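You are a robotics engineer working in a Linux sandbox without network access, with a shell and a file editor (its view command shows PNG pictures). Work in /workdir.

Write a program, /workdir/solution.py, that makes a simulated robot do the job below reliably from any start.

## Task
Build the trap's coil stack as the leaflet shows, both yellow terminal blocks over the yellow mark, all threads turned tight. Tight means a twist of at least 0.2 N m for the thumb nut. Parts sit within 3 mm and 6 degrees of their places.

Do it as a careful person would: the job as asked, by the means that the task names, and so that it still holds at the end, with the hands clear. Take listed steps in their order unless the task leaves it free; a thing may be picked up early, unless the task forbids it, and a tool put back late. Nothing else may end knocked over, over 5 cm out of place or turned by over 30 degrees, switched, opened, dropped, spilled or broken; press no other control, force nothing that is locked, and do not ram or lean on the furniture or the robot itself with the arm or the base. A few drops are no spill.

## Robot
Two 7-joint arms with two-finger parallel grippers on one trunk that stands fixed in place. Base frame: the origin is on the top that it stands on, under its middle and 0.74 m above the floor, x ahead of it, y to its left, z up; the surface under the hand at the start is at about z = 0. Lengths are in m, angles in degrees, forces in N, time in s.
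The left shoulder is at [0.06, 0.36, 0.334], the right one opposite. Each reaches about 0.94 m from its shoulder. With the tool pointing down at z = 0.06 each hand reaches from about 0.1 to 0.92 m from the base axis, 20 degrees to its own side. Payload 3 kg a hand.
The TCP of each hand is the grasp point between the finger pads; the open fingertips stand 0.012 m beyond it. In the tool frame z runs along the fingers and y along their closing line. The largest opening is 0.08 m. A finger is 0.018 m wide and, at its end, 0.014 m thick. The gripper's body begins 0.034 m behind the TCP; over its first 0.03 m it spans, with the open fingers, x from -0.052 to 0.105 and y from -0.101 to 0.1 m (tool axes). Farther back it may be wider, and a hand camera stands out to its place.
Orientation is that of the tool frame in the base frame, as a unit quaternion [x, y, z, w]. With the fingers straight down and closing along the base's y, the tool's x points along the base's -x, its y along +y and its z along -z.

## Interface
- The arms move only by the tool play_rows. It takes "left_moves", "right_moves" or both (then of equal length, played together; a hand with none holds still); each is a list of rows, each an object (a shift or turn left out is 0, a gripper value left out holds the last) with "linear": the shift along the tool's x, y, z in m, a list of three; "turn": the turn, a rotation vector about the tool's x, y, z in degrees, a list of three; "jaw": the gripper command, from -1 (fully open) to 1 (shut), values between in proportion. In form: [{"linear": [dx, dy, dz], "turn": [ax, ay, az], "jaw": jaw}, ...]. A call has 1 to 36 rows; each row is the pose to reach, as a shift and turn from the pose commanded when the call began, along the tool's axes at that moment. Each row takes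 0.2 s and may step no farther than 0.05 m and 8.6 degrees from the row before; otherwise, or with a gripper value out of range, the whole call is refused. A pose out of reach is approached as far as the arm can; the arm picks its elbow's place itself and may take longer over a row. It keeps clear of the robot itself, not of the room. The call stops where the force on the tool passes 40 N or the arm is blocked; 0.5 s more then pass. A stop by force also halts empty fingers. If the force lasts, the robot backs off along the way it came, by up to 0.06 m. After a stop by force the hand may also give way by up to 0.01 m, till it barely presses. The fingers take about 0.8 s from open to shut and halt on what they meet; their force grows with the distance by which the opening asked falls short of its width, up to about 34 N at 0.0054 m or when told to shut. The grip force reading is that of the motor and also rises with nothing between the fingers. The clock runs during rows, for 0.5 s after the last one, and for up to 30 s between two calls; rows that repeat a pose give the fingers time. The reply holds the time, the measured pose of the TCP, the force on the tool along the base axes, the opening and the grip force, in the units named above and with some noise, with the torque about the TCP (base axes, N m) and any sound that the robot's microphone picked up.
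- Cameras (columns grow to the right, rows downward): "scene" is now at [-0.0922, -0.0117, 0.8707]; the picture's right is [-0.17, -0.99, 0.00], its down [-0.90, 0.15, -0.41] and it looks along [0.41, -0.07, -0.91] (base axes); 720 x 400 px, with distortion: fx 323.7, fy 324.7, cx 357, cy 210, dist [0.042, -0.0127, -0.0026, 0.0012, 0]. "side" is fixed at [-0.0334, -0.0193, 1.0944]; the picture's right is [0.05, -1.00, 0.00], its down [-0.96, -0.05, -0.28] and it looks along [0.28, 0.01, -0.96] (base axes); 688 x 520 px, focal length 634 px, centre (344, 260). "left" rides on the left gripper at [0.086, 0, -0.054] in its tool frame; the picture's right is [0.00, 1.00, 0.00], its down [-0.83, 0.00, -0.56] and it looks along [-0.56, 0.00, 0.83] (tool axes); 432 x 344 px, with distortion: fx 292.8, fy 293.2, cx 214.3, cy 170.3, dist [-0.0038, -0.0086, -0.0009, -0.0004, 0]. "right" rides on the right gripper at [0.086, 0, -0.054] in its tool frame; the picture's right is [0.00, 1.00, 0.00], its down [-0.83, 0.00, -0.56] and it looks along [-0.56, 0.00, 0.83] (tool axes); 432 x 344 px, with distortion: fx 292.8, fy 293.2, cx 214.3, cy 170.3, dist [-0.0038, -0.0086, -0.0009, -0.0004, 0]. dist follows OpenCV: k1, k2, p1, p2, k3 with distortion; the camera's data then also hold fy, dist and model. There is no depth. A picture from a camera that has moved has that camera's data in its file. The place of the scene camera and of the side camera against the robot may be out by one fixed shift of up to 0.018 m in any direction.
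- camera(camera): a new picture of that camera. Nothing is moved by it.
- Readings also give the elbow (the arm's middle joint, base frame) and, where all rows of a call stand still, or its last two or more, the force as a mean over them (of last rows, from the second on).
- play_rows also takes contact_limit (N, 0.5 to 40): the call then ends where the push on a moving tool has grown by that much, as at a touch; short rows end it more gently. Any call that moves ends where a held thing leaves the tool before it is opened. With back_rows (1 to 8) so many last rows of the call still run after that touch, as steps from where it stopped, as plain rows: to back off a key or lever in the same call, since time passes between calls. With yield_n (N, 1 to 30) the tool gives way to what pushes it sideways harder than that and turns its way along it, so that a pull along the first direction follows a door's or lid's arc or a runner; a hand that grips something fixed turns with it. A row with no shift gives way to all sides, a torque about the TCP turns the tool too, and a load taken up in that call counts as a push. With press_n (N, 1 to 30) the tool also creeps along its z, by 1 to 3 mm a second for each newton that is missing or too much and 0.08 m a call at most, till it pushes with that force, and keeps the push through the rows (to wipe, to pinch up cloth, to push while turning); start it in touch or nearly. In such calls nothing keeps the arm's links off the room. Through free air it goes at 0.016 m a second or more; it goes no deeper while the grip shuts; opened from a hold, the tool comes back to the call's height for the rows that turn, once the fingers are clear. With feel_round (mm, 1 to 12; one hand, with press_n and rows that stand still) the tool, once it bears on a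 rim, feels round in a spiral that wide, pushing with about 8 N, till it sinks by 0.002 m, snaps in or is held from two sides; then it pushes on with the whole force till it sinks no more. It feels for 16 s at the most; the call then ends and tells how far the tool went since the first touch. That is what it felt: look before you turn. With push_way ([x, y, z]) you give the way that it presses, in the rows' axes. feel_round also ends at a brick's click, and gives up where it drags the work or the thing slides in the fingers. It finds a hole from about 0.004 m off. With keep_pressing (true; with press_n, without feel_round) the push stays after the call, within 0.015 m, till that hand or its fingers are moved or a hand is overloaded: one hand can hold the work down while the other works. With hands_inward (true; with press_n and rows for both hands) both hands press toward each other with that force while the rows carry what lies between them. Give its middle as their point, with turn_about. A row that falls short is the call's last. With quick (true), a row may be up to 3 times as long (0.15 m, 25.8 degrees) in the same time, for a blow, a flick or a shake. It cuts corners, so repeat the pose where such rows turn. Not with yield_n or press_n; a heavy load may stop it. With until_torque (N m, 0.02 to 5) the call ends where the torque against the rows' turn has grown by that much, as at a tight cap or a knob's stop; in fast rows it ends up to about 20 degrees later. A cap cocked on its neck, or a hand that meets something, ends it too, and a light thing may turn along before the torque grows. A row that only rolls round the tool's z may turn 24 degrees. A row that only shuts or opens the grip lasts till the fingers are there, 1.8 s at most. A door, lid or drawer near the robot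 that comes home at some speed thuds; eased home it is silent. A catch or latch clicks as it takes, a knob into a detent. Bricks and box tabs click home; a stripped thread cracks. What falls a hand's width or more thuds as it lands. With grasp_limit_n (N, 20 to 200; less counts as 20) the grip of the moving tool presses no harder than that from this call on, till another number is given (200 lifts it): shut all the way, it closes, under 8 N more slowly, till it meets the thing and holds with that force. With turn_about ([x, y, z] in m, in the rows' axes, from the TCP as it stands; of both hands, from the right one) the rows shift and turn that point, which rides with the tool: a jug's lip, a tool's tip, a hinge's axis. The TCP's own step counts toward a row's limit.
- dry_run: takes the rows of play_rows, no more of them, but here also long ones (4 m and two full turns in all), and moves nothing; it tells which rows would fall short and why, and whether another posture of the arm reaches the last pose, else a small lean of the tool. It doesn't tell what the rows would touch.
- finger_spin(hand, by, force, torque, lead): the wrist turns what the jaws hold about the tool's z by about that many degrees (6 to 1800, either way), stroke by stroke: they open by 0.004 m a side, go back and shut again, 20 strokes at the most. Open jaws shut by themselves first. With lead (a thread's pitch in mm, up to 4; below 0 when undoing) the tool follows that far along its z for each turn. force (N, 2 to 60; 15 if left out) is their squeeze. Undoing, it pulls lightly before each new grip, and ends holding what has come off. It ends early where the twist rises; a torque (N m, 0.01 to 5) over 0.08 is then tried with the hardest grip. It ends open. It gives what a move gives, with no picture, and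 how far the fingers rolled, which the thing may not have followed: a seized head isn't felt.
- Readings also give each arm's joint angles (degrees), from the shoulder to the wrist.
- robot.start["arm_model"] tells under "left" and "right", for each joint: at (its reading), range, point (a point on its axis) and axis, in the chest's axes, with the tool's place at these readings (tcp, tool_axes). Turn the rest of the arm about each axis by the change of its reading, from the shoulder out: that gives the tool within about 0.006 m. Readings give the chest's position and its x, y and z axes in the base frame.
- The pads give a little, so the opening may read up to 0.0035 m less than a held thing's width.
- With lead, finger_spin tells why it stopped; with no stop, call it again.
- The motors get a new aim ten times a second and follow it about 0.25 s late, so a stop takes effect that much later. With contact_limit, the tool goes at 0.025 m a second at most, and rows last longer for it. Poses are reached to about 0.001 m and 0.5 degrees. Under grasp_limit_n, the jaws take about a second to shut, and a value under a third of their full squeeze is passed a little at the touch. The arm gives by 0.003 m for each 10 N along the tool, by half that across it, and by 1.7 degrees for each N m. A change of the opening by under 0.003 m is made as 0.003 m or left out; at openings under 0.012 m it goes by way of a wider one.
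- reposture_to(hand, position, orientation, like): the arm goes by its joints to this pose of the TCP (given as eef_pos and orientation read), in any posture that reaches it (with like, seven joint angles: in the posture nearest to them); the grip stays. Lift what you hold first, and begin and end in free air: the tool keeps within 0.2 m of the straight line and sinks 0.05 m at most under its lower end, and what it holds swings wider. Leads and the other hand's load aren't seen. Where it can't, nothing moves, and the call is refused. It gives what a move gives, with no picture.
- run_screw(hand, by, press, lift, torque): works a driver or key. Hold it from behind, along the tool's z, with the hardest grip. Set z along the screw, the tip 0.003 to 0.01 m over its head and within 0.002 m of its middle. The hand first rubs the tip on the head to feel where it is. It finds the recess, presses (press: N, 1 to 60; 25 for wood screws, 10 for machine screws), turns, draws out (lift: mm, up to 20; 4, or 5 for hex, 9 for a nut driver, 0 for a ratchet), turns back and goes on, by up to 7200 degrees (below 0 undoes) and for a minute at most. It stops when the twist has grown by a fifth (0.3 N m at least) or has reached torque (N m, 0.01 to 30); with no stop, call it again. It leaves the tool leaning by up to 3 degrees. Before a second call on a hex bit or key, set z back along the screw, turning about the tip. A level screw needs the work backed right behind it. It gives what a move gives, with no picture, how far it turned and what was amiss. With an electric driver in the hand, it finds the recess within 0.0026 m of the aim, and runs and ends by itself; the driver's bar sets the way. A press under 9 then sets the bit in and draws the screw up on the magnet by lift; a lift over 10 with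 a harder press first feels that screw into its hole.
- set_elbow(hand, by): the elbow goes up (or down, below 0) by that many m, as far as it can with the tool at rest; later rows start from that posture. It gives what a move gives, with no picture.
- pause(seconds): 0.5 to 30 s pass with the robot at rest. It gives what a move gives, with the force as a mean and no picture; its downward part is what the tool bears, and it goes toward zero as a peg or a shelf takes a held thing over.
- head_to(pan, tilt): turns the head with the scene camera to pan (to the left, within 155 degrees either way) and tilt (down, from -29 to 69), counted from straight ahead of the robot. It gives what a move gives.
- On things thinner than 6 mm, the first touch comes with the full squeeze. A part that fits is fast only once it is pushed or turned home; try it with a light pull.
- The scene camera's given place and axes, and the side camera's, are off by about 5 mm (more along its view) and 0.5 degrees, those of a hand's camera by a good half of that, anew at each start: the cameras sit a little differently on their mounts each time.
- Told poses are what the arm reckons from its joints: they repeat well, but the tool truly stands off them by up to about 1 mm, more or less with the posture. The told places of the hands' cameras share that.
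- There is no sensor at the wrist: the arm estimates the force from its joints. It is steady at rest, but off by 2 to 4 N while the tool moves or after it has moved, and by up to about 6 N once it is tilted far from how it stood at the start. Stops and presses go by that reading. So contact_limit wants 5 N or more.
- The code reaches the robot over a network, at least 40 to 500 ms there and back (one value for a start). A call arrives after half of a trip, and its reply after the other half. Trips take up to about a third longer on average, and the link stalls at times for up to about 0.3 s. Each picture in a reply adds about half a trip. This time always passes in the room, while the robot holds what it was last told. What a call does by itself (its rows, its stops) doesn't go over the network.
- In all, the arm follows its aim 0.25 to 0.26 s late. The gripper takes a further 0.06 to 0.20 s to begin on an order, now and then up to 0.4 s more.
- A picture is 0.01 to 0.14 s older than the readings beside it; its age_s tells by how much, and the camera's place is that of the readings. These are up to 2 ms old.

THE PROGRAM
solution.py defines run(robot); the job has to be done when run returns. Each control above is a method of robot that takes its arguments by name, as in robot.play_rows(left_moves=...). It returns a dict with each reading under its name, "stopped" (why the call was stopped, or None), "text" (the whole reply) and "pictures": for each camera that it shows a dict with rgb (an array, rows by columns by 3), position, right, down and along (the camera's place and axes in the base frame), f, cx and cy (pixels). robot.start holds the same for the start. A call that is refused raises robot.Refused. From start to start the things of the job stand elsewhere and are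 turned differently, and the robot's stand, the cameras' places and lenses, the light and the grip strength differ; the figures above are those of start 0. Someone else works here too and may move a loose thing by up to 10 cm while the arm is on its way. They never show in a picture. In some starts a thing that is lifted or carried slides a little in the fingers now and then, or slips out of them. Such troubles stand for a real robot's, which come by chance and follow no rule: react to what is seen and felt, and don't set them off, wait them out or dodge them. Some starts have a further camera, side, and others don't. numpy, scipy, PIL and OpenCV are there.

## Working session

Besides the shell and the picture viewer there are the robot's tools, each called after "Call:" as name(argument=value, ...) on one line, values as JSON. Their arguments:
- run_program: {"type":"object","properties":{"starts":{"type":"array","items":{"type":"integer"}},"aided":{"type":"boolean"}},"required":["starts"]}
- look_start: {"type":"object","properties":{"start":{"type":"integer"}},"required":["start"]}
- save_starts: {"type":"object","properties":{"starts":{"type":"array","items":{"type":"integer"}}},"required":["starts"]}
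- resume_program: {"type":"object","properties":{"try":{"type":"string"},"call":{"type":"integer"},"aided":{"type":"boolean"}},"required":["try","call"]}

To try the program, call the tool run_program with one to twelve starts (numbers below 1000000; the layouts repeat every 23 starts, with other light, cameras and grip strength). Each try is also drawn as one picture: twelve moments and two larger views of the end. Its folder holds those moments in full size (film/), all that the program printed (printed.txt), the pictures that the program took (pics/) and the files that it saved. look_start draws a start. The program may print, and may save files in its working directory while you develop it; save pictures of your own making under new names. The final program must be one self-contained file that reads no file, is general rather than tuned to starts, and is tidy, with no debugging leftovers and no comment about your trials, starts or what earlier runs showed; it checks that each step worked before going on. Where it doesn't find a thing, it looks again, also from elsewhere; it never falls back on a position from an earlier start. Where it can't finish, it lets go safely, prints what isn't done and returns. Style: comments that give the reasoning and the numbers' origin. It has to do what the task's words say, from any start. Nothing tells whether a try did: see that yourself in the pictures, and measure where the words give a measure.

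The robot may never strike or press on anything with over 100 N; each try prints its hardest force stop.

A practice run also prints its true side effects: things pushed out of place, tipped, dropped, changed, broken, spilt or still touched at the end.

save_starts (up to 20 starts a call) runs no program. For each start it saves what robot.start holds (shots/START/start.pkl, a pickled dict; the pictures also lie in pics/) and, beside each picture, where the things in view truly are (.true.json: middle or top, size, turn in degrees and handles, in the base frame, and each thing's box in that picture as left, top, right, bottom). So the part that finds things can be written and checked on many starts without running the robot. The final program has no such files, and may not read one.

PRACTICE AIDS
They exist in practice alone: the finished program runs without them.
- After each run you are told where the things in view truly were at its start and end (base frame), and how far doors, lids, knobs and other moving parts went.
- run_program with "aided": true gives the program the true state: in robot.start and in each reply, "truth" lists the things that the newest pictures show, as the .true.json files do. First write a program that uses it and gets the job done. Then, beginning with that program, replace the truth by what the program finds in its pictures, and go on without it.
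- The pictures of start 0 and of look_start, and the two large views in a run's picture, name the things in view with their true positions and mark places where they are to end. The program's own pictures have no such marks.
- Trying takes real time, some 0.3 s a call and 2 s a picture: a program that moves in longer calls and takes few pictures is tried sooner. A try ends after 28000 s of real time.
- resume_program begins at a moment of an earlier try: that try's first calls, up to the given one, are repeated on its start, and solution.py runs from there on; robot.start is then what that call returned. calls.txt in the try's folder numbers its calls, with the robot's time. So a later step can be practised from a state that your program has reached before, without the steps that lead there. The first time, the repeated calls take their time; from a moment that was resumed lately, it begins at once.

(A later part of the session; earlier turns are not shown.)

```bash
cd /workdir; grep -v "repost\|refine" runs/029_start2/log.txt | sed -n '/FORCED/,$p' | cut -c1-220 | head -60
```

```text
[ 123.7|   186] PRINT FORCED DROP of cell cradle at base [ -1. -40. 145.]
[ 123.7|   186] PRINT Trying again: forced slip.
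[ 123.7|   187] #55 camera left
[ 123.7|   190]   route (0.1s) 3 postures
[ 137.8|   200] #62 camera right
[ 143.0|   207] #64 camera right
[ 146.0|   213] #66 camera right
[ 146.0|   241]   note (27.3s) sleeve 287.3,284.3,0 m0.67; nut 269.3,25.2,-0 m0.59
[ 155.1|   251] #68 camera right
[ 155.1|   295]   note (44.6s) sleeve 287.2,284.2,0 m0.66; nut 269.2,25.3,-0 m0.63
[ 167.9|   307] #70 camera right
[ 167.9|   361]   note (53.4s) cradle(s0 z10) 168.6,159.7,56 m0.36; nut 268.6,25.2,0 m0.50; sleeve 286.7,283.8,-0 m0.45
[ 167.9|   362]   choose_pick (0.9s) right cell cradle at [168.61 159.69] tilt 0  cost 1.21
[ 179.8|   369] #71 play_r r  p=[344.2 132.  186.4] F=[0.4, -0.1, -0.5] gap=46.0/0.0   
[ 182.1|   372] #73 camera right
[ 182.1|   381]   note (8.4s) cradle(s0 z11) 168.5,159.2,56 m0.28
[ 187.8|   384] #74 play_r r  p=[168.4 158.7  64.8] F=[0.3, -1.6, -0.1] gap=46.0/0.0   
[ 190.7|   387] #75 play_r r {'contact_limit': 7} p=[168.5 159.1  30.1] F=[1.2, -2.8, 2.5] gap=46.0/0.1   
[ 192.0|   388] #76 play_r r {'grasp_limit_n': 200} p=[168.6 159.   30.1] F=[1.3, -2.8, 2.5] gap=0.0/19.2   
[ 192.0|   388] PRINT Trying again: the jaws shut to 0 mm, which is not a cell cradle.
[ 193.4|   389] #77 play_r r  p=[168.6 159.   30.1] F=[1.3, -2.7, 2.3] gap=30.0/0.0   
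[ 194.7|   391] #78 play_r r  p=[168.4 159.   84.2] F=[1.9, -0.7, 0.2] gap=30.0/0.2   
[ 196.8|   395] #80 camera right
[ 196.8|   413]   note (17.9s) cradle(s0 z11) 168.4,159.7,56 m0.30; nut 269.0,24.8,-0 m0.70
[ 196.8|   413]   choose_pick (0.4s) right cell cradle at [168.43 159.66] tilt 0  cost 1.23
[ 202.9|   416] #81 play_r r  p=[208.  159.9 187.1] F=[0.9, -0.6, -1.0] gap=46.0/0.0   
[ 204.7|   419] #83 camera right
[ 204.7|   426]   note (6.7s) cradle(s0 z11) 168.3,159.2,56 m0.28
[ 210.2|   429] #84 play_r r  p=[167.8 159.1  64.4] F=[1.0, -0.1, 0.2] gap=46.0/0.0   
[ 213.1|   431] #85 play_r r {'contact_limit': 7} p=[167.7 159.6  29.9] F=[0.2, -0.1, 0.4] gap=46.0/0.0   
[ 214.5|   432] #86 play_r r {'grasp_limit_n': 200} p=[167.8 159.6  30. ] F=[0.2, 0.0, 0.3] gap=0.0/19.7   
[ 214.5|   432] PRINT Trying again: the jaws shut to 0 mm, which is not a cell cradle.
[ 215.8|   433] #87 play_r r  p=[167.8 159.6  29.9] F=[0.3, -0.1, 0.5] gap=30.0/0.0   
[ 217.2|   434] #88 play_r r  p=[168.3 159.   85.1] F=[0.1, -1.3, -0.1] gap=30.0/0.1   
[ 219.2|   437] #90 camera right
[ 219.2|   442]   note (5.1s) cradle(s0 z11) 168.8,159.6,56 m0.30; nut 269.3,24.7,-0 m0.70
[ 219.2|   442]   choose_pick (0.1s) right cell cradle at [168.78 159.63] tilt 0  cost 1.23
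[ 224.7|   445] #91 play_r r  p=[207.6 159.3 187.2] F=[0.5, -0.5, 0.3] gap=46.0/0.0   
[ 226.6|   448] #93 camera right
[ 226.6|   452]   note (4.3s) cradle(s0 z11) 168.3,159.2,56 m0.28
[ 232.1|   455] #94 play_r r  p=[167.8 159.   64.4] F=[1.1, -0.8, -0.4] gap=46.0/0.2   
[ 235.1|   457] #95 play_r r {'contact_limit': 7} p=[168.  159.3  29.7] F=[1.9, -1.8, 0.0] gap=46.0/0.0   
[ 236.3|   458] #96 play_r r {'grasp_limit_n': 200} p=[168.1 159.3  29.8] F=[1.8, -1.8, 0.5] gap=0.0/20.0   
[ 236.3|   458] PRINT Trying again: the jaws shut to 0 mm, which is not a cell cradle.
[ 237.6|   458] #97 play_r r  p=[168.1 159.3  29.7] F=[1.9, -1.9, 0.3] gap=30.0/0.0   
[ 239.0|   459] #98 play_r r  p=[168.6 158.6  84.7] F=[0.6, -1.7, 0.1] gap=30.0/0.1   
[ 241.0|   462] #100 camera right
[ 241.0|   468]   note (6.3s) cradle(s0 z11) 168.3,159.3,56 m0.30; nut 268.9,24.2,-0 m0.73
[ 241.0|   468]   choose_pick (0.1s) right cell cradle at [168.38 159.25] tilt 0  cost 1.22
[ 246.6|   471] #101 play_r r  p=[207.7 159.6 187.4] F=[0.7, -0.2, -1.1] gap=46.0/0.1   
[ 248.4|   474] #103 camera right
[ 248.4|   478]   note (4.1s) cradle(s0 z11) 168.1,159.4,56 m0.29
[ 254.0|   482] #104 play_r r  p=[167.7 159.7  64.4] F=[0.9, -1.4, 0.5] gap=46.0/0.1   
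[ 256.9|   484] #105 play_r r {'contact_limit': 7} p=[167.5 159.7  29.8] F=[1.3, -1.6, -1.0] gap=46.0/0.0   
[ 258.2|   485] #106 play_r r {'grasp_limit_n': 200} p=[167.6 159.8  29.9] F=[1.2, -1.7, -0.7] gap=0.0/18.5   
[ 258.2|   485] PRINT Trying again: the jaws shut to 0 mm, which is not a cell cradle.
[ 259.6|   485] #107 play_r r  p=[167.6 159.7  29.8] F=[1.5, -2.1, -0.9] gap=30.0/0.2   
[ 260.8|   486] #108 play_r r  p=[168.4 159.1  85.2] F=[1.2, -1.3, 0.6] gap=30.0/0.1   
[ 263.0|   490] #110 camera right
[ 263.0|   494]   note (4.5s) cradle(s0 z11) 168.4,159.6,56 m0.30; nut 269.1,24.6,0 m0.77
```

View /workdir/runs/029_start2/film.png

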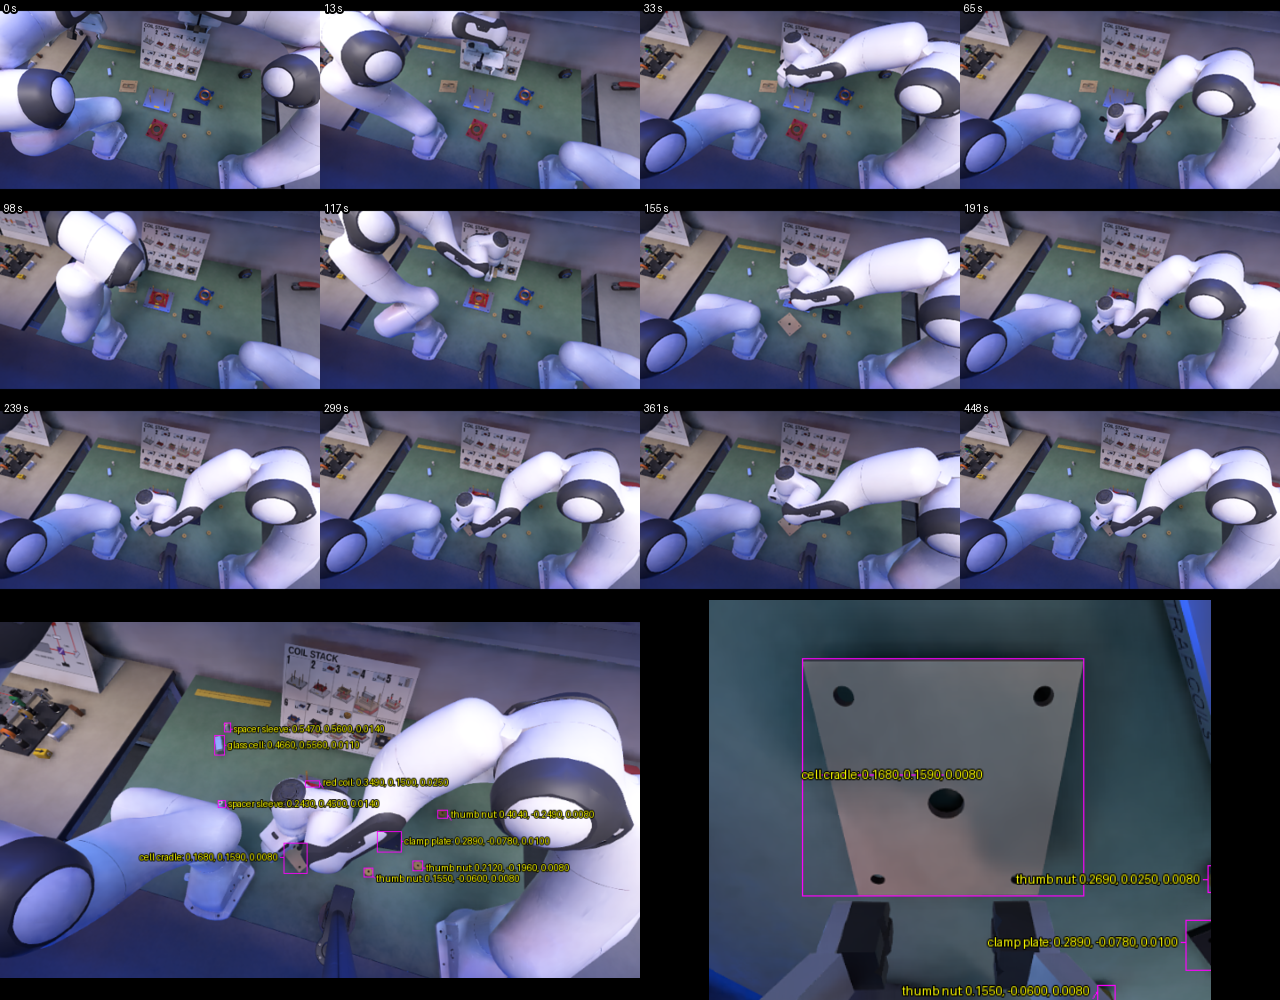

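```bash
cd /workdir; for s in 1 10; do echo == $s; grep -v "repost\|refine" runs/029_start$s/log.txt | grep -B12 -A14 -m1 "jaws shut" | cut -c1-240; done
```

```text
== 1
[  76.7|   124] #31 play_r r {'contact_limit': 12} p=[349.6  49.6  33.5] F=[-3.5, -1.4, -1.0] gap=73.8/26.1   
[  77.7|   125] #32 play_r r  p=[349.7  49.7  33.7] F=[-2.9, -1.5, 2.2] gap=80.0/0.1   
[  79.3|   126] #33 play_r r  p=[349.4  49.  146.7] F=[-1.2, -3.1, 0.9] gap=80.0/0.1   
[  79.3|   127] #34 camera right
[  79.3|   129]   choose_pick (1.6s) right cell cradle at [152.51  53.76] tilt 0  cost 0.94
[  81.2|   130] #35 play_r r  p=[349.2  49.3 146.3] F=[-1.3, -3.2, 0.8] gap=46.0/0.0   
[  81.2|   130]   route (0.0s) 3 postures
[  84.1|   133] #38 camera right
[  84.1|   142]   note (8.2s) cradle 151.5,53.9,73 m0.73
[  87.6|   143] #39 play_r r  p=[151.   54.   53.6] F=[-2.5, -1.2, 0.5] gap=46.0/0.0   
[  90.5|   146] #40 play_r r {'contact_limit': 7} p=[151.2  54.   18. ] F=[-2.2, -1.5, 1.7] gap=46.0/0.0   
[  91.7|   146] #41 play_r r {'grasp_limit_n': 200} p=[151.2  54.   18. ] F=[-2.2, -1.5, 1.8] gap=0.0/16.7   
[  91.7|   146] PRINT Trying again: the jaws shut to 0 mm, which is not a cell cradle.
[  92.9|   147] #42 play_r r  p=[151.2  54.   18. ] F=[-2.1, -1.4, 1.8] gap=30.0/0.1   
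[  94.1|   148] #43 play_r r  p=[151.   53.7  84.8] F=[-1.1, -0.5, 1.0] gap=30.0/0.1   
[  96.5|   152] #45 camera right
[  96.5|   153]   note (1.8s) cradle 131.5,-14.9,72 m0.86; nut 299.3,-75.5,-0 m0.67
[  96.5|   154]   choose_pick (0.2s) right cell cradle at [131.55 -14.92] tilt 45  cost 4.25
[  99.7|   156] #46 play_r r  p=[190.4  75.9 186. ] F=[-1.5, 0.0, 2.5] gap=46.0/0.1   
[ 101.0|   158] #48 camera right
[ 101.0|   166]   note (7.8s) cradle 131.9,-13.9,72 m0.81; clamp 171.0,-167.8,20 m0.64
[ 105.0|   168] #49 play_r r  p=[136.1   0.9  53.3] F=[-3.2, -0.6, 1.7] gap=46.0/0.0   
[ 107.8|   170] #50 play_r r {'contact_limit': 7} p=[132.7 -12.   21.4] F=[-3.0, 1.6, 0.3] gap=46.0/0.1   
[ 109.5|   171] #51 play_r r {'grasp_limit_n': 200} p=[132.7 -12.1  21.4] F=[-3.2, 1.5, -0.2] gap=31.0/25.9   
[ 110.8|   172] #52 play_r r  p=[140.3  14.1  86.4] F=[-5.6, 1.8, 0.0] gap=31.0/25.8   
[ 110.8|   172]   choose_entry (0.1s) NONE
[ 110.8|   173]   choose_pick (0.6s) right cell cradle at [360. 240.] tilt 0  cost 1.32
== 10
[  72.0|   154] #28 play_r r {'contact_limit': 7} p=[350.7 150.1 119.1] F=[-0.3, -0.3, -3.6] gap=73.7/45.2   
[  77.8|   160] #29 play_r r {'contact_limit': 12} p=[350.9 150.1  33.1] F=[0.8, 0.2, -3.2] gap=73.7/44.7   
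[  78.8|   161] #30 play_r r  p=[351.  150.2  33.2] F=[0.8, 0.0, -0.5] gap=80.0/0.1   
[  80.4|   162] #31 play_r r  p=[351.  150.1 146. ] F=[0.8, 0.3, -1.9] gap=80.0/0.1   
[  80.4|   163] #32 camera right
[  80.4|   164]   choose_pick (0.8s) left cell cradle at [414.76 417.78] tilt 0  cost 2.37
[  82.1|   165] #33 play_r l  p=[294.8 359.9 628.5] F=[0.4, 0.1, 1.6] gap=46.0/0.1   
[  90.3|   172] #38 camera left
[  90.3|   176]   note (4.2s) cradle 416.5,416.6,164 m0.71
[  93.0|   178] #39 play_r l  p=[416.6 416.6  53.7] F=[0.1, 0.3, 0.8] gap=46.0/0.0   
[  95.9|   179] #40 play_r l {'contact_limit': 7} p=[416.1 416.4  18.7] F=[0.6, -0.8, 0.6] gap=46.0/0.0   
[  97.1|   180] #41 play_r l {'grasp_limit_n': 200} p=[416.1 416.3  18.7] F=[0.6, -0.8, 0.5] gap=0.0/34.5   
[  97.1|   180] PRINT Trying again: the jaws shut to 0 mm, which is not a cell cradle.
[  98.3|   181] #42 play_r l  p=[416.1 416.4  18.7] F=[0.5, -0.8, 0.5] gap=30.0/0.0   
[  99.7|   182] #43 play_r l  p=[416.3 416.1  84.7] F=[-1.0, 0.5, 0.3] gap=30.0/0.1   
[ 102.6|   186] #45 camera left
[ 102.6|   192]   note (5.8s) sleeve 458.3,323.0,-0 m0.62; cell 358.4,544.4,1 m0.53; sleeve 425.4,542.9,0 m0.44
[ 106.5|   195] #47 camera scene
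[ 106.5|   216]   note (18.5s) cradle 319.4,380.0,163 m0.82; clamp 65.0,-190.0,15 m0.68; blue 189.7,97.3,-73 m0.60; sleeve 453.8,320.6,-0 m0.43; nut 386.6,-94.2,-0 m0.40; nut 419.8,-173.0,0 m0.40; nut 548.2,-185.9,-0 m0.39; sleeve 418.4,533
[ 106.5|   217]   choose_pick (0.4s) right cell cradle at [319.41 379.98] tilt 0  cost 1.39
[ 113.4|   220] #48 play_r r  p=[ 294.6 -360.2  628.8] F=[0.6, -0.4, -0.2] gap=46.0/0.1   
[ 118.3|   224] #51 camera right
[ 118.3|   236]   note (11.4s) cradle 322.0,386.0,164 m0.68
[ 121.9|   238] #52 play_r r  p=[321.5 385.8  53.6] F=[0.3, 0.7, 0.3] gap=46.0/0.0   
[ 124.7|   240] #53 play_r r {'contact_limit': 7} p=[321.9 386.2  18.9] F=[-0.7, 0.0, 1.4] gap=46.0/0.1   
[ 125.9|   242] #54 play_r r {'grasp_limit_n': 200} p=[321.9 386.2  19. ] F=[-0.6, -0.2, 1.3] gap=30.7/44.4   
[ 127.3|   243] #55 play_r r  p=[321.5 386.1  88. ] F=[0.5, -0.5, -1.6] gap=30.7/45.3   
```

```bash
cd /workdir; awk 'length>120' src/*.py; python dev/unused.py; cp -r src src_029; ./build.sh final; grep -n "open(\|pickle\|truth\|trial\|start [0-9]" solution.py; cat src/20_vision.py
```

```text
unused def _sf2
1969 solution.py
476:        def misses(trial):
477:            return np.concatenate([((view.pixels(apply(placing(trial, view), points)) - at) * normal).sum(1)

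# ---------------------------------------------------------------- seeing

NEAREST = 0.01  # what is nearer to a camera than this is out of its view


def sample(image, pixels):
    """The image's values at these pixel places (any leading shape)."""
    flat = pixels.astype(np.float32).reshape(len(pixels), -1, 2)
    values = cv2.remap(image, flat, None, cv2.INTER_LINEAR, borderMode=cv2.BORDER_REPLICATE)
    return values.reshape(pixels.shape[:-1] + image.shape[2:])


def blur(image, sigma):
    return cv2.GaussianBlur(image, (0, 0), sigma)


def edge_field(image, faint):
    """Each pixel's edge as a vector of twice its direction, near 1 long wherever it is not faint.

    So an edge counts the same whatever its contrast and whichever side is the brighter."""
    dx, dy = (cv2.Sobel(image, cv2.CV_32F, *order, scale=1 / 8) for order in ((1, 0), (0, 1)))
    field = np.dstack([(dx * dx - dy * dy).sum(2), 2 * (dx * dy).sum(2)])
    return field / ((dx * dx + dy * dy).sum(2) + faint ** 2)[..., None]


class View:
    """A picture and its camera. mount is the error in the camera's told place, once known."""

    def __init__(self, picture, mount=np.eye(4)):
        self.image = blur(picture["rgb"].astype(np.float32), 0.6)
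        self.size = np.array(self.image.shape[1::-1])
        self.focal = np.array([picture["f"], picture.get("fy", picture["f"])])
        self.centre = np.array([picture["cx"], picture["cy"]])
        self.lens = np.array(picture.get("dist", np.zeros(5)), float)
        axes = np.stack([picture[name] for name in ("right", "down", "along")], 1)
        self.told = frame(Rotation.from_matrix(axes).as_matrix(), picture["position"])
        self.pose = self.told @ mount
        self.open = np.zeros(self.image.shape[:2], np.float32)  # 1 where nothing known is in the way
        self.open[3:-3, 3:-3] = 1
        self.logs = np.log(self.image + 4)
        self.colour = self.logs @ np.array([[1, 0, 0], [-1, -1, 1], [0, 1, 0]], np.float32)

    def pixels(self, points):
        """Where points given in the camera's own frame show (OpenCV's lens model, kept to where it holds)."""
        plain = points[..., :2] / np.maximum(points[..., 2:], NEAREST)
        x, y = np.moveaxis(np.clip(plain, -1.3, 1.3), -1, 0)
        k1, k2, p1, p2, k3 = self.lens
        r2 = x * x + y * y
        k = r2 * (k1 + r2 * (k2 + r2 * k3))
        bent = np.stack([x * k + 2 * p1 * x * y + p2 * (r2 + 2 * x * x),
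                         y * k + 2 * p2 * x * y + p1 * (r2 + 2 * y * y)], -1)
        return (plain + bent) * self.focal + self.centre

    def project(self, points):
        return self.pixels(apply(inv(self.pose), points))

    def on_plane(self, pixels, height):
        """Where these pixels meet a level plane."""
        matrix = np.array([[self.focal[0], 0, self.centre[0]], [0, self.focal[1], self.centre[1]], [0, 0, 1]])
        rays = cv2.undistortPoints(np.array(pixels, float).reshape(-1, 1, 2), matrix, self.lens)[:, 0]
        rays = np.c_[rays, np.ones(len(rays))] @ self.pose[:3, :3].T
        return self.pose[:3, 3] + rays * (height - self.pose[2, 3]) / np.minimum(rays[:, 2:], -1e-3)

    def shows(self, points):
        return sample(self.open, self.project(points)) > 0.99

    def patch(self, corners):
        """The pixels behind which the convex thing with these corners lies; it may reach past the camera."""
        points = apply(inv(self.pose), corners)
        front, back = points[points[:, 2] > NEAREST], points[points[:, 2] <= NEAREST]
        cuts = [a + (b - a) * (NEAREST - a[2]) / (b[2] - a[2]) for a in front for b in back]
        mask = np.zeros(self.open.shape, np.uint8)
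        if len(front):
            hull = cv2.convexHull(self.pixels(np.vstack([front, *cuts])).round().astype(np.int32))
            cv2.fillConvexPoly(mask, hull, 1)
        return mask > 0

    def cover(self, corners):
        self.open[cv2.dilate(self.patch(corners).astype(np.uint8), np.ones((5, 5))) > 0] = 0

    def keep_to(self, wanted):
        """Leaves out the pixels that look at places on the table which are not wanted."""
        coarse = np.dstack(np.meshgrid(*(np.arange(2, length, 4) for length in self.size)))
        keep = wanted(self.on_plane(coarse, 0.01)).reshape(coarse.shape[:2]).astype(np.float32)
        self.open *= cv2.resize(keep, tuple(self.size), interpolation=cv2.INTER_NEAREST)

    def mat(self):
        """1 on the mat: the greenest of what shows, and all that joins on to it without an edge.

        Glare and shadow change the mat's colour as much as a part does, but softly."""
        red, blue, _ = np.moveaxis(blur(self.colour, 1.0), 2, 0)
        purple = np.where(np.abs(blue) < 0.55, red + 0.25 * blue, 1)
        green = purple < np.percentile(purple[self.open > 0], 5) + 0.15
        rough = np.linalg.norm(blur(self.logs, 1.2) - blur(self.logs, 2.5), axis=2)
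        smooth = ((rough < 0.008 + 2.5 * np.median(rough)) * self.open).astype(np.uint8)
        smooth = cv2.morphologyEx(cv2.erode(smooth, np.ones((3, 3))), cv2.MORPH_OPEN, np.ones((7, 7)))
        _, patches = cv2.connectedComponents(smooth)
        greenness = np.bincount(patches.ravel(), green.ravel()) / np.bincount(patches.ravel())
        return (green | ((greenness > 0.1)[patches] & (patches > 0))).astype(np.float32)

    def tints(self):
        """Each pixel's colour less that of the mat round it, which takes out the light's colour."""
        weight = cv2.erode(self.mat * self.open, np.ones((5, 5)))[..., None]
        small = cv2.resize(np.dstack([self.colour * weight, weight]), None, fx=1 / 8, fy=1 / 8,
                           interpolation=cv2.INTER_AREA)
        small = blur(small, 2) + 0.02 * blur(small, 8) + 1e-4 * small.mean((0, 1))
        return self.colour - cv2.resize(small[..., :3] / (small[..., 3:] + 1e-12), tuple(self.size))

    def strange(self):
        """From 0 on the mat to 1 on other things. Brightness counts least, because of shadows."""
        return np.clip(np.linalg.norm(self.tints * np.float32([16, 7, 2.5]), axis=2) - 1, 0, 1)

    def edges_near(self, pose, solids, window):
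        """For points on a shape's edges, the picture's strongest edge within a window (pixels).

        Gives the points, where their edges are, the normals there, and which have an edge at all.
        The pose is that of the shape in the camera's frame."""
        eye = inv(pose)[:3, 3]
        points, ways = outline(solids, eye, 7 * np.linalg.norm(eye) / self.focal[0])
        at = self.pixels(apply(pose, points))
        along = self.pixels(apply(pose, points + ways * 1e-4)) - at
        length = np.linalg.norm(along, axis=1)
        usable = (sample(self.open, at) > 0.99) & (length > 0.3 * np.median(length))  # not seen end-on
        if not usable.any():
            return points[usable], at[usable], at[usable], usable[usable]
        points, at, along = points[usable], at[usable], (along / (length[:, None] + 1e-12))[usable]
        normal = along[:, ::-1] * [1, -1]
        steps = np.arange(-window - 1, window + 1.01, 0.25)
        lines = at[:, None] + steps[:, None] * normal[:, None]
        profile = sum(sample(self.image, lines + k * along[:, None]) for k in (-1, 0, 1)) / 3
        slope, steps = np.linalg.norm(profile[:, 4:] - profile[:, :-4], axis=2), steps[2:-2]
        peak = (slope[:, 1:-1] >= slope[:, 2:]) & (slope[:, 1:-1] >= slope[:, :-2])
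        merit = peak * slope[:, 1:-1] * np.exp(-(steps[1:-1] / window) ** 2)
        rows, best = np.arange(len(points)), merit.argmax(1) + 1
        before, top, after = (slope[rows, best + k] for k in (-1, 0, 1))
        place = steps[best] + 0.125 * (before - after) / np.minimum(before - 2 * top + after, -1e-6)
        clear = peak.any(1) & (top > 1.5 + 0.03 * profile.mean((1, 2)))  # above the picture's grain
        return points, at + place[:, None] * normal, normal, clear


def fit(views, solids, placing, spread, window):
    """Finds the numbers for which a shape's edges lie best on the edges in the pictures.

    placing(numbers, view) is the shape's pose in that camera's frame; the numbers are expected
    to be 0, give or take spread. Gives them, and the share of edge points that then have an edge
    within a pixel."""
    spread = np.array(spread, float)
    numbers = np.zeros(len(spread))
    for width in np.geomspace(max(window, 2), 1.5, 6):
        matches = [view.edges_near(placing(numbers, view), solids, width) for view in views]
        clear = np.concatenate([match[3] for match in matches])
        if clear.sum() < 8:
            return numbers, 0.0

        def misses(trial):
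            return np.concatenate([((view.pixels(apply(placing(trial, view), points)) - at) * normal).sum(1)
                                   for view, (points, at, normal, _) in zip(views, matches)])[clear]

        miss = misses(numbers)
        slopes = np.stack([(misses(numbers + step) - miss) / 0.01 for step in np.diag(spread) * 0.01], 1)
        change = np.zeros(len(spread))
        for _ in range(5):  # least squares with Cauchy weights, so that stray edges count little
            weight = 1 / (1 + ((miss + slopes @ change) / (width / 3)) ** 2) / (width / 2) ** 2
            change = -np.linalg.solve(slopes.T * weight @ slopes + np.eye(len(spread)),
                                      slopes.T * weight @ miss + numbers / spread)
        numbers = numbers + change * spread
    return numbers, (np.abs(misses(numbers)) < 1).sum() / len(clear)


def spreads(x, y, z, about_x, about_y, about_z):
    """Spreads for fit, from mm and degrees."""
    return np.r_[np.array([x, y, z]) * MM, np.radians([about_x, about_y, about_z])] + 1e-6


def refine(view, solids, pose, spread, leeway, axes=None):
    """The pose near the given one that suits the picture, and the share of its edges that were found.

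    Edges are sought up to leeway (m) away. The spreads count in the frame axes, or in the pose's own."""
    axes = pose if axes is None else axes
    before, after = inv(view.pose) @ axes, inv(axes) @ pose
    window = leeway * view.focal[0] / np.linalg.norm((before @ after)[:3, 3])
    numbers, share = fit([view], solids, lambda six, _: before @ nudge(six) @ after, spread, window)
    return axes @ nudge(numbers) @ after, share


def search(view, alike, half, height):
    """Level poses at which an outline (half sizes; one for a circle) of a part's colour shows, best first.

    The picture is redrawn from above on the outline's plane, and there the outline is tried at
    every place and turn: edges along it, the colour inside it and not round it."""
    cell = float(max(max(half) / 22, (view.pose[2, 3] - height) / view.focal[0], 0.8 * MM))
    border = view.on_plane(np.array(list(itertools.product((0, 0.5, 1), repeat=2))) * view.size, height)[:, :2]
    reach = 1.8 * view.pose[2, 3]  # up to 60 degrees aslant
    low, high = np.clip([border.min(0), border.max(0)], view.pose[:2, 3] - reach, view.pose[:2, 3] + reach)
    margin = int(1.15 * np.linalg.norm(half) / cell) + 6
    xs, ys = (np.arange(a - margin * cell, b + margin * cell, cell) for a, b in zip(low, high))
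    pixels = view.project(np.dstack([*np.meshgrid(xs, ys), np.full((len(ys), len(xs)), height)]))
    shown = sample(view.open, pixels)
    tinted = sample(alike, pixels) * shown
    # Only where there is some of the colour is the costly part done.
    some = cv2.blur(tinted, (int(1.6 * min(half) / cell),) * 2) > 0.15
    _, _, boxes, _ = cv2.connectedComponentsWithStats(cv2.dilate(some.astype(np.uint8), np.ones((5, 5))))
    grid = np.dstack(np.meshgrid(*[np.arange(-margin, margin + 1) * cell] * 2))
    yaws = np.arange(0, 180, math.degrees(2.5 * cell / max(half))) if len(half) == 2 else [0]
    stencils = [stencil(grid @ spin("z", math.radians(yaw))[:2, :2], half, cell, yaw) for yaw in yaws]
    found = []
    for left, top, width, depth, _ in boxes[1:]:
        left, top = max(left - margin, 0), max(top - margin, 0)
        area = np.s_[top:top + depth + 2 * margin, left:left + width + 2 * margin]
        if min(shown[area].shape) <= 2 * margin:
            continue
        layers = np.dstack([edge_field(sample(view.logs, pixels[area]), 0.03) * shown[area][..., None], tinted[area]])
        scores = np.array([cv2.matchTemplate(layers, each, cv2.TM_CCORR) for each in stencils])
        best = scores.max(0)
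        peaks = (best == cv2.dilate(best, np.ones((9, 9)))) & (best > 0.5)
        for row, column in np.argwhere(peaks):
            pose = level(xs[left + margin + column], ys[top + margin + row], 0, yaws[scores[:, row, column].argmax()])
            found.append((best[row, column], pose))
    return [pose for _, pose in sorted(found, key=lambda each: -each[0])]


def stencil(grid, half, cell, yaw):
    """Weights for edge_field and likeness that score about 2 on a perfect outline."""
    if len(half) == 1:
        outside, facing = np.linalg.norm(grid, axis=2) - half[0], np.arctan2(grid[..., 1], grid[..., 0])
    else:
        beyond = np.abs(grid) - half
        outside, facing = beyond.max(2), beyond.argmax(2) * np.pi / 2 + math.radians(yaw)
    rim = np.exp(-(outside / (1.2 * cell)) ** 2)
    inside = (outside < 0) & (outside > -0.5 * min(half))
    around = (outside > 2 * cell) & (outside < 6 * cell)
    return np.dstack([np.cos(2 * facing) * rim / rim.sum(), np.sin(2 * facing) * rim / rim.sum(),
                      inside / inside.sum() - 0.7 * around / around.sum()]).astype(np.float32)


def likeness(view, kind, lenient):
    """From 0 to 1, how well each pixel's colour suits the kind.

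    Small parts are of metal or glass and mirror what is round them. So from close by, where
    their shape tells enough, it pays to be lenient: any colour but the mat's counts for something."""
    suits = np.exp(-(((view.tints - kind.tint) / kind.spread) ** 2).sum(2) / 4)
    least = 0.45 if lenient else 0
    return ((least + (1 - least) * suits) * view.strange).astype(np.float32)


def resemblance(view, kind, pose, alike, amiss):
    """From 0 to 1: the part's colour shows on it, nothing amiss round it, and enough of it is in view."""
    eye = apply(inv(pose), view.pose[:3, 3])
    rim = view.project(apply(pose, outline(kind.solids, eye, 0.004)[0]))
    margin = 3 + 0.1 * np.ptp(rim, axis=0).max()
    pixels = np.dstack(np.meshgrid(*np.linspace(rim.min(0) - margin, rim.max(0) + margin, 48).T))
    behind = apply(inv(pose), view.on_plane(pixels, -0.03))
    hit = np.array([solid.hides(behind, eye).reshape(48, 48) for solid in kind.solids])
    shown, body = sample(view.open, pixels) > 0.99, hit.any(0)
    wide, narrow = (cv2.dilate(body.astype(np.uint8), np.ones((size, size))) for size in (9, 3))
    own, around = hit[0] & ~hit[1:].any(0) & shown, (wide > narrow) & shown
    if own.sum() < 10 or around.sum() < 10 or shown[body].mean() < 0.65:
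        return 0.0
    return sample(alike, pixels)[own].mean() * (1 - sample(amiss, pixels)[around].mean())


def best_fit(view, kind, starts, spread, leeways, axes=None):
    """The best of several fits, each from another pose or with another leeway."""
    return max((refine(view, kind.solids, start, spread, leeway, axes) for start in starts for leeway in leeways),
               key=lambda each: each[1])


def right_way_round(view, kind, pose):
    """An outline leaves two turns, and the yellow patch tells them apart. Gives None if it does not."""
    turns = [pose, pose @ turn("z", 180)]
    patch = (np.array(kind.yellow) + np.outer(range(-8, 9, 2), (1, 0, 0))) * MM
    spots = np.array([apply(each, patch) for each in turns])
    yellowness = np.median(-sample(view.tints, view.project(spots))[..., 1], 1)
    yellowness[view.shows(spots).mean(1) < 0.7] = 0.25  # out of sight: between yes and no
    return turns[yellowness.argmax()] if abs(yellowness[0] - yellowness[1]) > 0.15 else None


def relief(view, nut):
    """The mean span of the log brightness from an upright nut's hole to its rim.

    On that plain face it is under 0.25. It is more if the nut is on its head, with the boss there."""
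    spokes = spin("z", np.radians(ANY_TURN))[:, None, :, 0] * np.linspace(5.2, 10.4, 9)[:, None] + [0, 0, 15]
    spokes = apply(nut, spokes * MM)
    spans = np.ptp(sample(view.logs, view.project(spokes)).mean(2), axis=1)[view.shows(spokes).all(1)]
    return spans.mean() if len(spans) >= 8 else 0.0


def faces(tubes, eye, points):
    """What each ray from the eye meets first: 0 for nothing, 1 for a hole, then each tube's end and side."""
    ways = points - eye
    nearest, face = np.full(len(ways), np.inf), np.zeros(len(ways), int)
    for k, solid in enumerate(tubes):
        enter, leave = solid.crossing(eye[None], ways)
        out = np.hypot(*(eye + enter[:, None] * ways)[:, :2].T)
        first = (enter < leave) & (enter < nearest)
        met = np.select([out < solid.holes[0].half[0], out < solid.half[0] - 1e-5], [1, 2 + 2 * k], 3 + 2 * k)
        nearest[first], face[first] = enter[first], met[first]
    return face


def settle(view, nut, flipped):
    """How a roughly sighted nut truly lies.

    From aslant its four ways of resting look much alike. So each is fitted at every turn, and judged
    by its edges and by how much of the picture's shading its faces account for. From straight above
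    the boss does not show, and flipped tells whether the nut was on its head when last seen."""
    eye, head, floor = view.pose[:3, 3], NUT.solids[0].middle, nut.lowest()
    spot = apply(nut.pose, head)
    sight = (eye - spot) / np.linalg.norm(eye - spot)
    aslant = sight[2] < math.cos(math.radians(15))
    if nut.upright() and nut.share > 0.8 and relief(view, nut.pose) < 0.2 and (aslant or not flipped):
        return nut
    disc = np.array([each for each in itertools.product(range(-20, 21), repeat=2) if math.hypot(*each) <= 20])
    disc = disc * MM * view.focal[0] / np.linalg.norm(eye - spot)
    centre = view.project(spot)
    brass = np.clip(view.tints[..., 0] - view.tints[..., 1] - 0.25, 0, 0.4) * view.open
    for _ in range(3):
        centre = centre + np.average(disc, 0, sample(brass, centre + disc) + 1e-6)
    pixels = (centre + disc)[sample(view.open, centre + disc) > 0.99]
    if len(pixels) < 0.9 * len(disc):
        return nut
    shade = sample(view.image, pixels) @ [1, 0, -1]  # red less blue, so that shadows on the mat count little
    behind = view.on_plane(pixels, floor - 0.03)

    def fitted(rest, yaw=0):
        footing = level(*view.on_plane(centre, floor + apply(rest, head)[2])[0, :2], floor, yaw)
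        pose, share = refine(view, NUT.solids, footing @ rest, spreads(3, 3, 0, 0, 0, 12), 3 * MM, footing)
        face = faces(NUT.solids, apply(inv(pose), eye), apply(inv(pose), behind))
        means = np.bincount(face, shade) / np.maximum(np.bincount(face), 1)
        return Thing(NUT, pose, share, share * (1 - np.var(shade - means[face]) / np.var(shade)) ** 2)

    ends = fitted(np.eye(4)), fitted(HEADSTAND)
    best = max(*ends, *(fitted(rest, yaw) for rest in (ON_BOSS, ON_RIM) for yaw in range(0, 360, 30)),
               key=lambda each: each.merit)
    if best in ends:
        bonus = 0.08 * (relief(view, ends[0].pose) > 0.25) + (flipped and not aslant)
        best = ends[1] if ends[1].merit + bonus > ends[0].merit else ends[0]
    alike = likeness(view, NUT, lenient=False)
    best.merit = max(nut.merit, best.merit * resemblance(view, NUT, best.pose, alike, alike / 2))
    return best


def candidates(view, kind, toppled=False):
    """Where a part of this kind may lie on the table; with toppled, also on its side or its head."""
    alike = likeness(view, kind, lenient=kind.small and view.pose[2, 3] < 0.22)
    for rest, half, height in kind.rests if toppled else kind.rests[:1]:
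        for footing in search(view, alike, half, height)[:kind.count + 2]:
            footing = right_way_round(view, kind, footing) if kind.yellow else footing
            if footing is not None:
                pose, share = best_fit(view, kind, [footing @ rest], spreads(4, 4, 0, 0, 0, 5 * (len(half) - 1)),
                                       [3 * MM] if kind.small else [3 * MM, 7 * MM], footing)
                # From aslant a toppled part looks much like a standing one, which is the likelier.
                odds = 1 if slant(rest) < 45 else 0.85
                yield Thing(kind, pose, share, odds * share * resemblance(view, kind, pose, alike, view.strange))


def perched(view, kind):
    """Where a dropped part may have come to rest on other things, at any height up to the rods' tips.

    Its size in the picture tells how high it is. A long part may lean, so its fit starts from many
    leans; but where it fits nearly as well lying flat on the base or on a plate, that is the likelier."""
    alike = likeness(view, kind, lenient=False)
    leans = [turn("z", way) @ turn("x", lean) @ turn("z", -way)
             for lean, ways in ((0, 1), (11, 6), (24, 10)) for way in np.arange(ways) * 360 / ways]
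    spread = spreads(10, 10, 12, *[8 if kind.period else 1] * 2, 5)
    for floor, (rest, half, height) in itertools.product(FLOORS, kind.rests):
        for footing in search(view, alike, half, floor + height)[:4 if kind.small else 1]:
            footing = raised(footing, floor)
            starts = [footing @ lean @ rest for lean in (leans if kind.period else leans[:1])]
            pose, _ = best_fit(view, kind, starts, spread, [0.1 * kind.radius + 2 * MM], footing)
            pose = right_way_round(view, kind, pose) if kind.yellow else pose
            if pose is None:
                continue
            pose, share = refine(view, kind.solids, pose, spread, 2.5 * MM, footing)
            if kind.small:
                footing = at_height(Thing(kind, pose).footing(), floor)
                flat, its_share = refine(view, kind.solids, footing @ rest, spreads(4, 4, 0, 0, 0, 3), 3 * MM, footing)
                if its_share > share - 0.12:
                    pose, share = flat, max(its_share, share) + 0.1
            if share > (0.7 if kind.small else 0.5):
                yield Thing(kind, pose, share, 0.75 * share * resemblance(view, kind, pose, alike, alike / 2))


def along_edges(field, at, ahead):
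    """For each row of pixels, how well the edges there run the way to the pixels ahead of them."""
    dx, dy = np.moveaxis(ahead - at, 2, 0)
    facing = 2 * np.arctan2(dx, -dy)
    return (sample(field, at) * np.dstack([np.cos(facing), np.sin(facing)])).sum(2).mean(1)


def propped(view, kind, base, rng):
    """Where a dropped plate may be caught on the rods at a steep lean: a list of one or none.

    Poses are strewn over the base, and each takes the best of many random steps, ever shorter ones:
    toward edges under its edges, and its colour inside its rim and not outside. It has to face the
    camera, since edge-on it would fit any straight line. False poses then get a share of 0.6 at most."""
    count, tries = 96, 50
    alike, field = likeness(view, kind, lenient=False), edge_field(view.logs, 0.04) * view.open[..., None]
    edges, ways = outline(kind.solids, np.array([0, 0, 1]), 0.02)
    rim = np.array([apply(edge, np.array([x, 0, 5]) * MM) for edge in EDGES for x in (-4, 4)])
    points = np.vstack([edges, edges + ways * MM, rim * [0.88, 0.88, 1], rim * [1.15, 1.15, 1]])
    way, lean, yaw = np.radians(rng.uniform([0, 25, 0], [360, 75, 360], (count, 3))).T
    axes = spin("z", way) @ spin("x", lean) @ spin("z", yaw)
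    places = base[:3, 3] + rng.normal([0, 0, 0.07], 0.025, (count, 3))
    for stride, soft in np.geomspace([1, 5], [0.1, 1.5], 14):
        steps = rng.normal(0, stride, (count, tries, 6)) * np.sqrt(rng.random((count, tries, 1)))
        steps[:, 0] = 0
        axes = Rotation.from_rotvec(0.3 * steps[..., 3:].reshape(-1, 3)).as_matrix() @ axes.repeat(tries, 0)
        places = 0.025 * steps[..., :3].reshape(-1, 3) + places.repeat(tries, 0)
        pixels = view.project((points @ axes.swapaxes(1, 2) + places[:, None]).astype(np.float32))
        at, ahead, inside, outside = np.split(pixels, np.cumsum([len(edges), len(edges), len(rim)]), axis=1)
        tinted, sight = blur(alike * view.open, soft), view.pose[:3, 3] - places
        score = (along_edges(blur(field, soft), at, ahead) * math.sqrt(soft)
                 + (sample(tinted, inside) - 0.7 * sample(tinted, outside)).mean(1))
        score *= ((axes[..., 2] * sight).sum(1) > 0.45 * np.linalg.norm(sight, axis=1)) * (places[:, 2] < 0.12)
        best = score.reshape(count, tries).argmax(1) + np.arange(count) * tries
        axes, places, score = axes[best], places[best], score[best]
    starts = [frame(axes[k], places[k]) @ turn("z", end) for k in score.argsort()[-8:]
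              for end in range(0, kind.period, 180)]
    pose, share = best_fit(view, kind, starts, spreads(10, 10, 15, 10, 10, 6), [5 * MM])
    pose = right_way_round(view, kind, pose) if kind.yellow else pose
    if pose is None or share < 0.68:
        return []
    return [Thing(kind, pose, share, share * resemblance(view, kind, pose, alike, alike / 2))]


def sightings(view, things, expected=()):
    """Those candidates that are real. Where they overlap, plates win, and then merit.

    Odd light can spoil a part's colour, so where one is expected its edges are enough."""
    found, taken = [], np.zeros(view.open.shape, bool)
    for thing in sorted(things, key=lambda each: (each.kind.small and each.lowest() < 3 * MM, -each.merit)):
        due = any(each.kind is thing.kind and apart(each.pose, thing.pose) < 0.015 for each in expected)
        if thing.merit > 0.22 or due and thing.merit > 0.05 and thing.share > 0.6:
            patch = view.patch(apply(thing.pose, thing.kind.solids[0].corners()))
            if taken[patch].mean() < 0.25:
                found.append(thing)
                taken |= patch
    return found


def find_leaflet(view):
    """The level pose of the leaflet's lower edge, or None.

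    Every place and turn before the robot is tried: the board's outline has to lie on edges,
    with mat in front of it and none on it."""
    field, mat = blur(edge_field(view.logs, 0.04), 2.5), blur(view.mat, 2)
    points, ways = outline(LEAFLET, np.array([0, 0.16, 1]), 0.035)
    points, ahead = apply(LEAFLET_LEAN, points), apply(LEAFLET_LEAN, points + ways * 0.01)
    across = np.linspace(-0.2, 0.2, 9)
    before = np.c_[across, np.full(9, -0.02), np.zeros(9)]
    board = apply(LEAFLET_LEAN, np.array([(x, y, 0) for x in across for y in (0.02, 0.1)]))
    places = np.array(list(itertools.product(np.arange(0.2, 0.75, 0.01), np.arange(-0.45, 0.45, 0.012), [0])))
    best = (-1, None)
    for yaw in range(-155, -24, 2):
        def seen(where, some):
            return view.project(where[:, None] + apply(turn("z", yaw), some))

        likely = places[sample(mat, seen(places, before)).mean(1) - sample(mat, seen(places, board)).mean(1) > 0.6]
        if len(likely):
            score = along_edges(field, seen(likely, points), seen(likely, ahead))
            best = max(best, (score.max(), level(*likely[score.argmax()], yaw)), key=lambda each: each[0])
    if best[1] is None:
        return None
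    pose, share = refine(view, LEAFLET, best[1] @ LEAFLET_LEAN, spreads(15, 15, 5, 1.5, 0.5, 3), 0.02, best[1])
    edge = pose @ inv(LEAFLET_LEAN)
    return level(*edge[:2, 3], 0, heading(edge)) if share > 0.45 else None
```

```bash
cd /workdir; sed -i 's/def misses(trial):/def misses(tried):/; s/placing(trial, view)/placing(tried, view)/' src/20_vision.py; ./build.sh final; python dev/unused.py; cp src/20_vision.py src_029/; cp solution.py dev/final_030.txt
```

```text
1969 solution.py
unused def run
```

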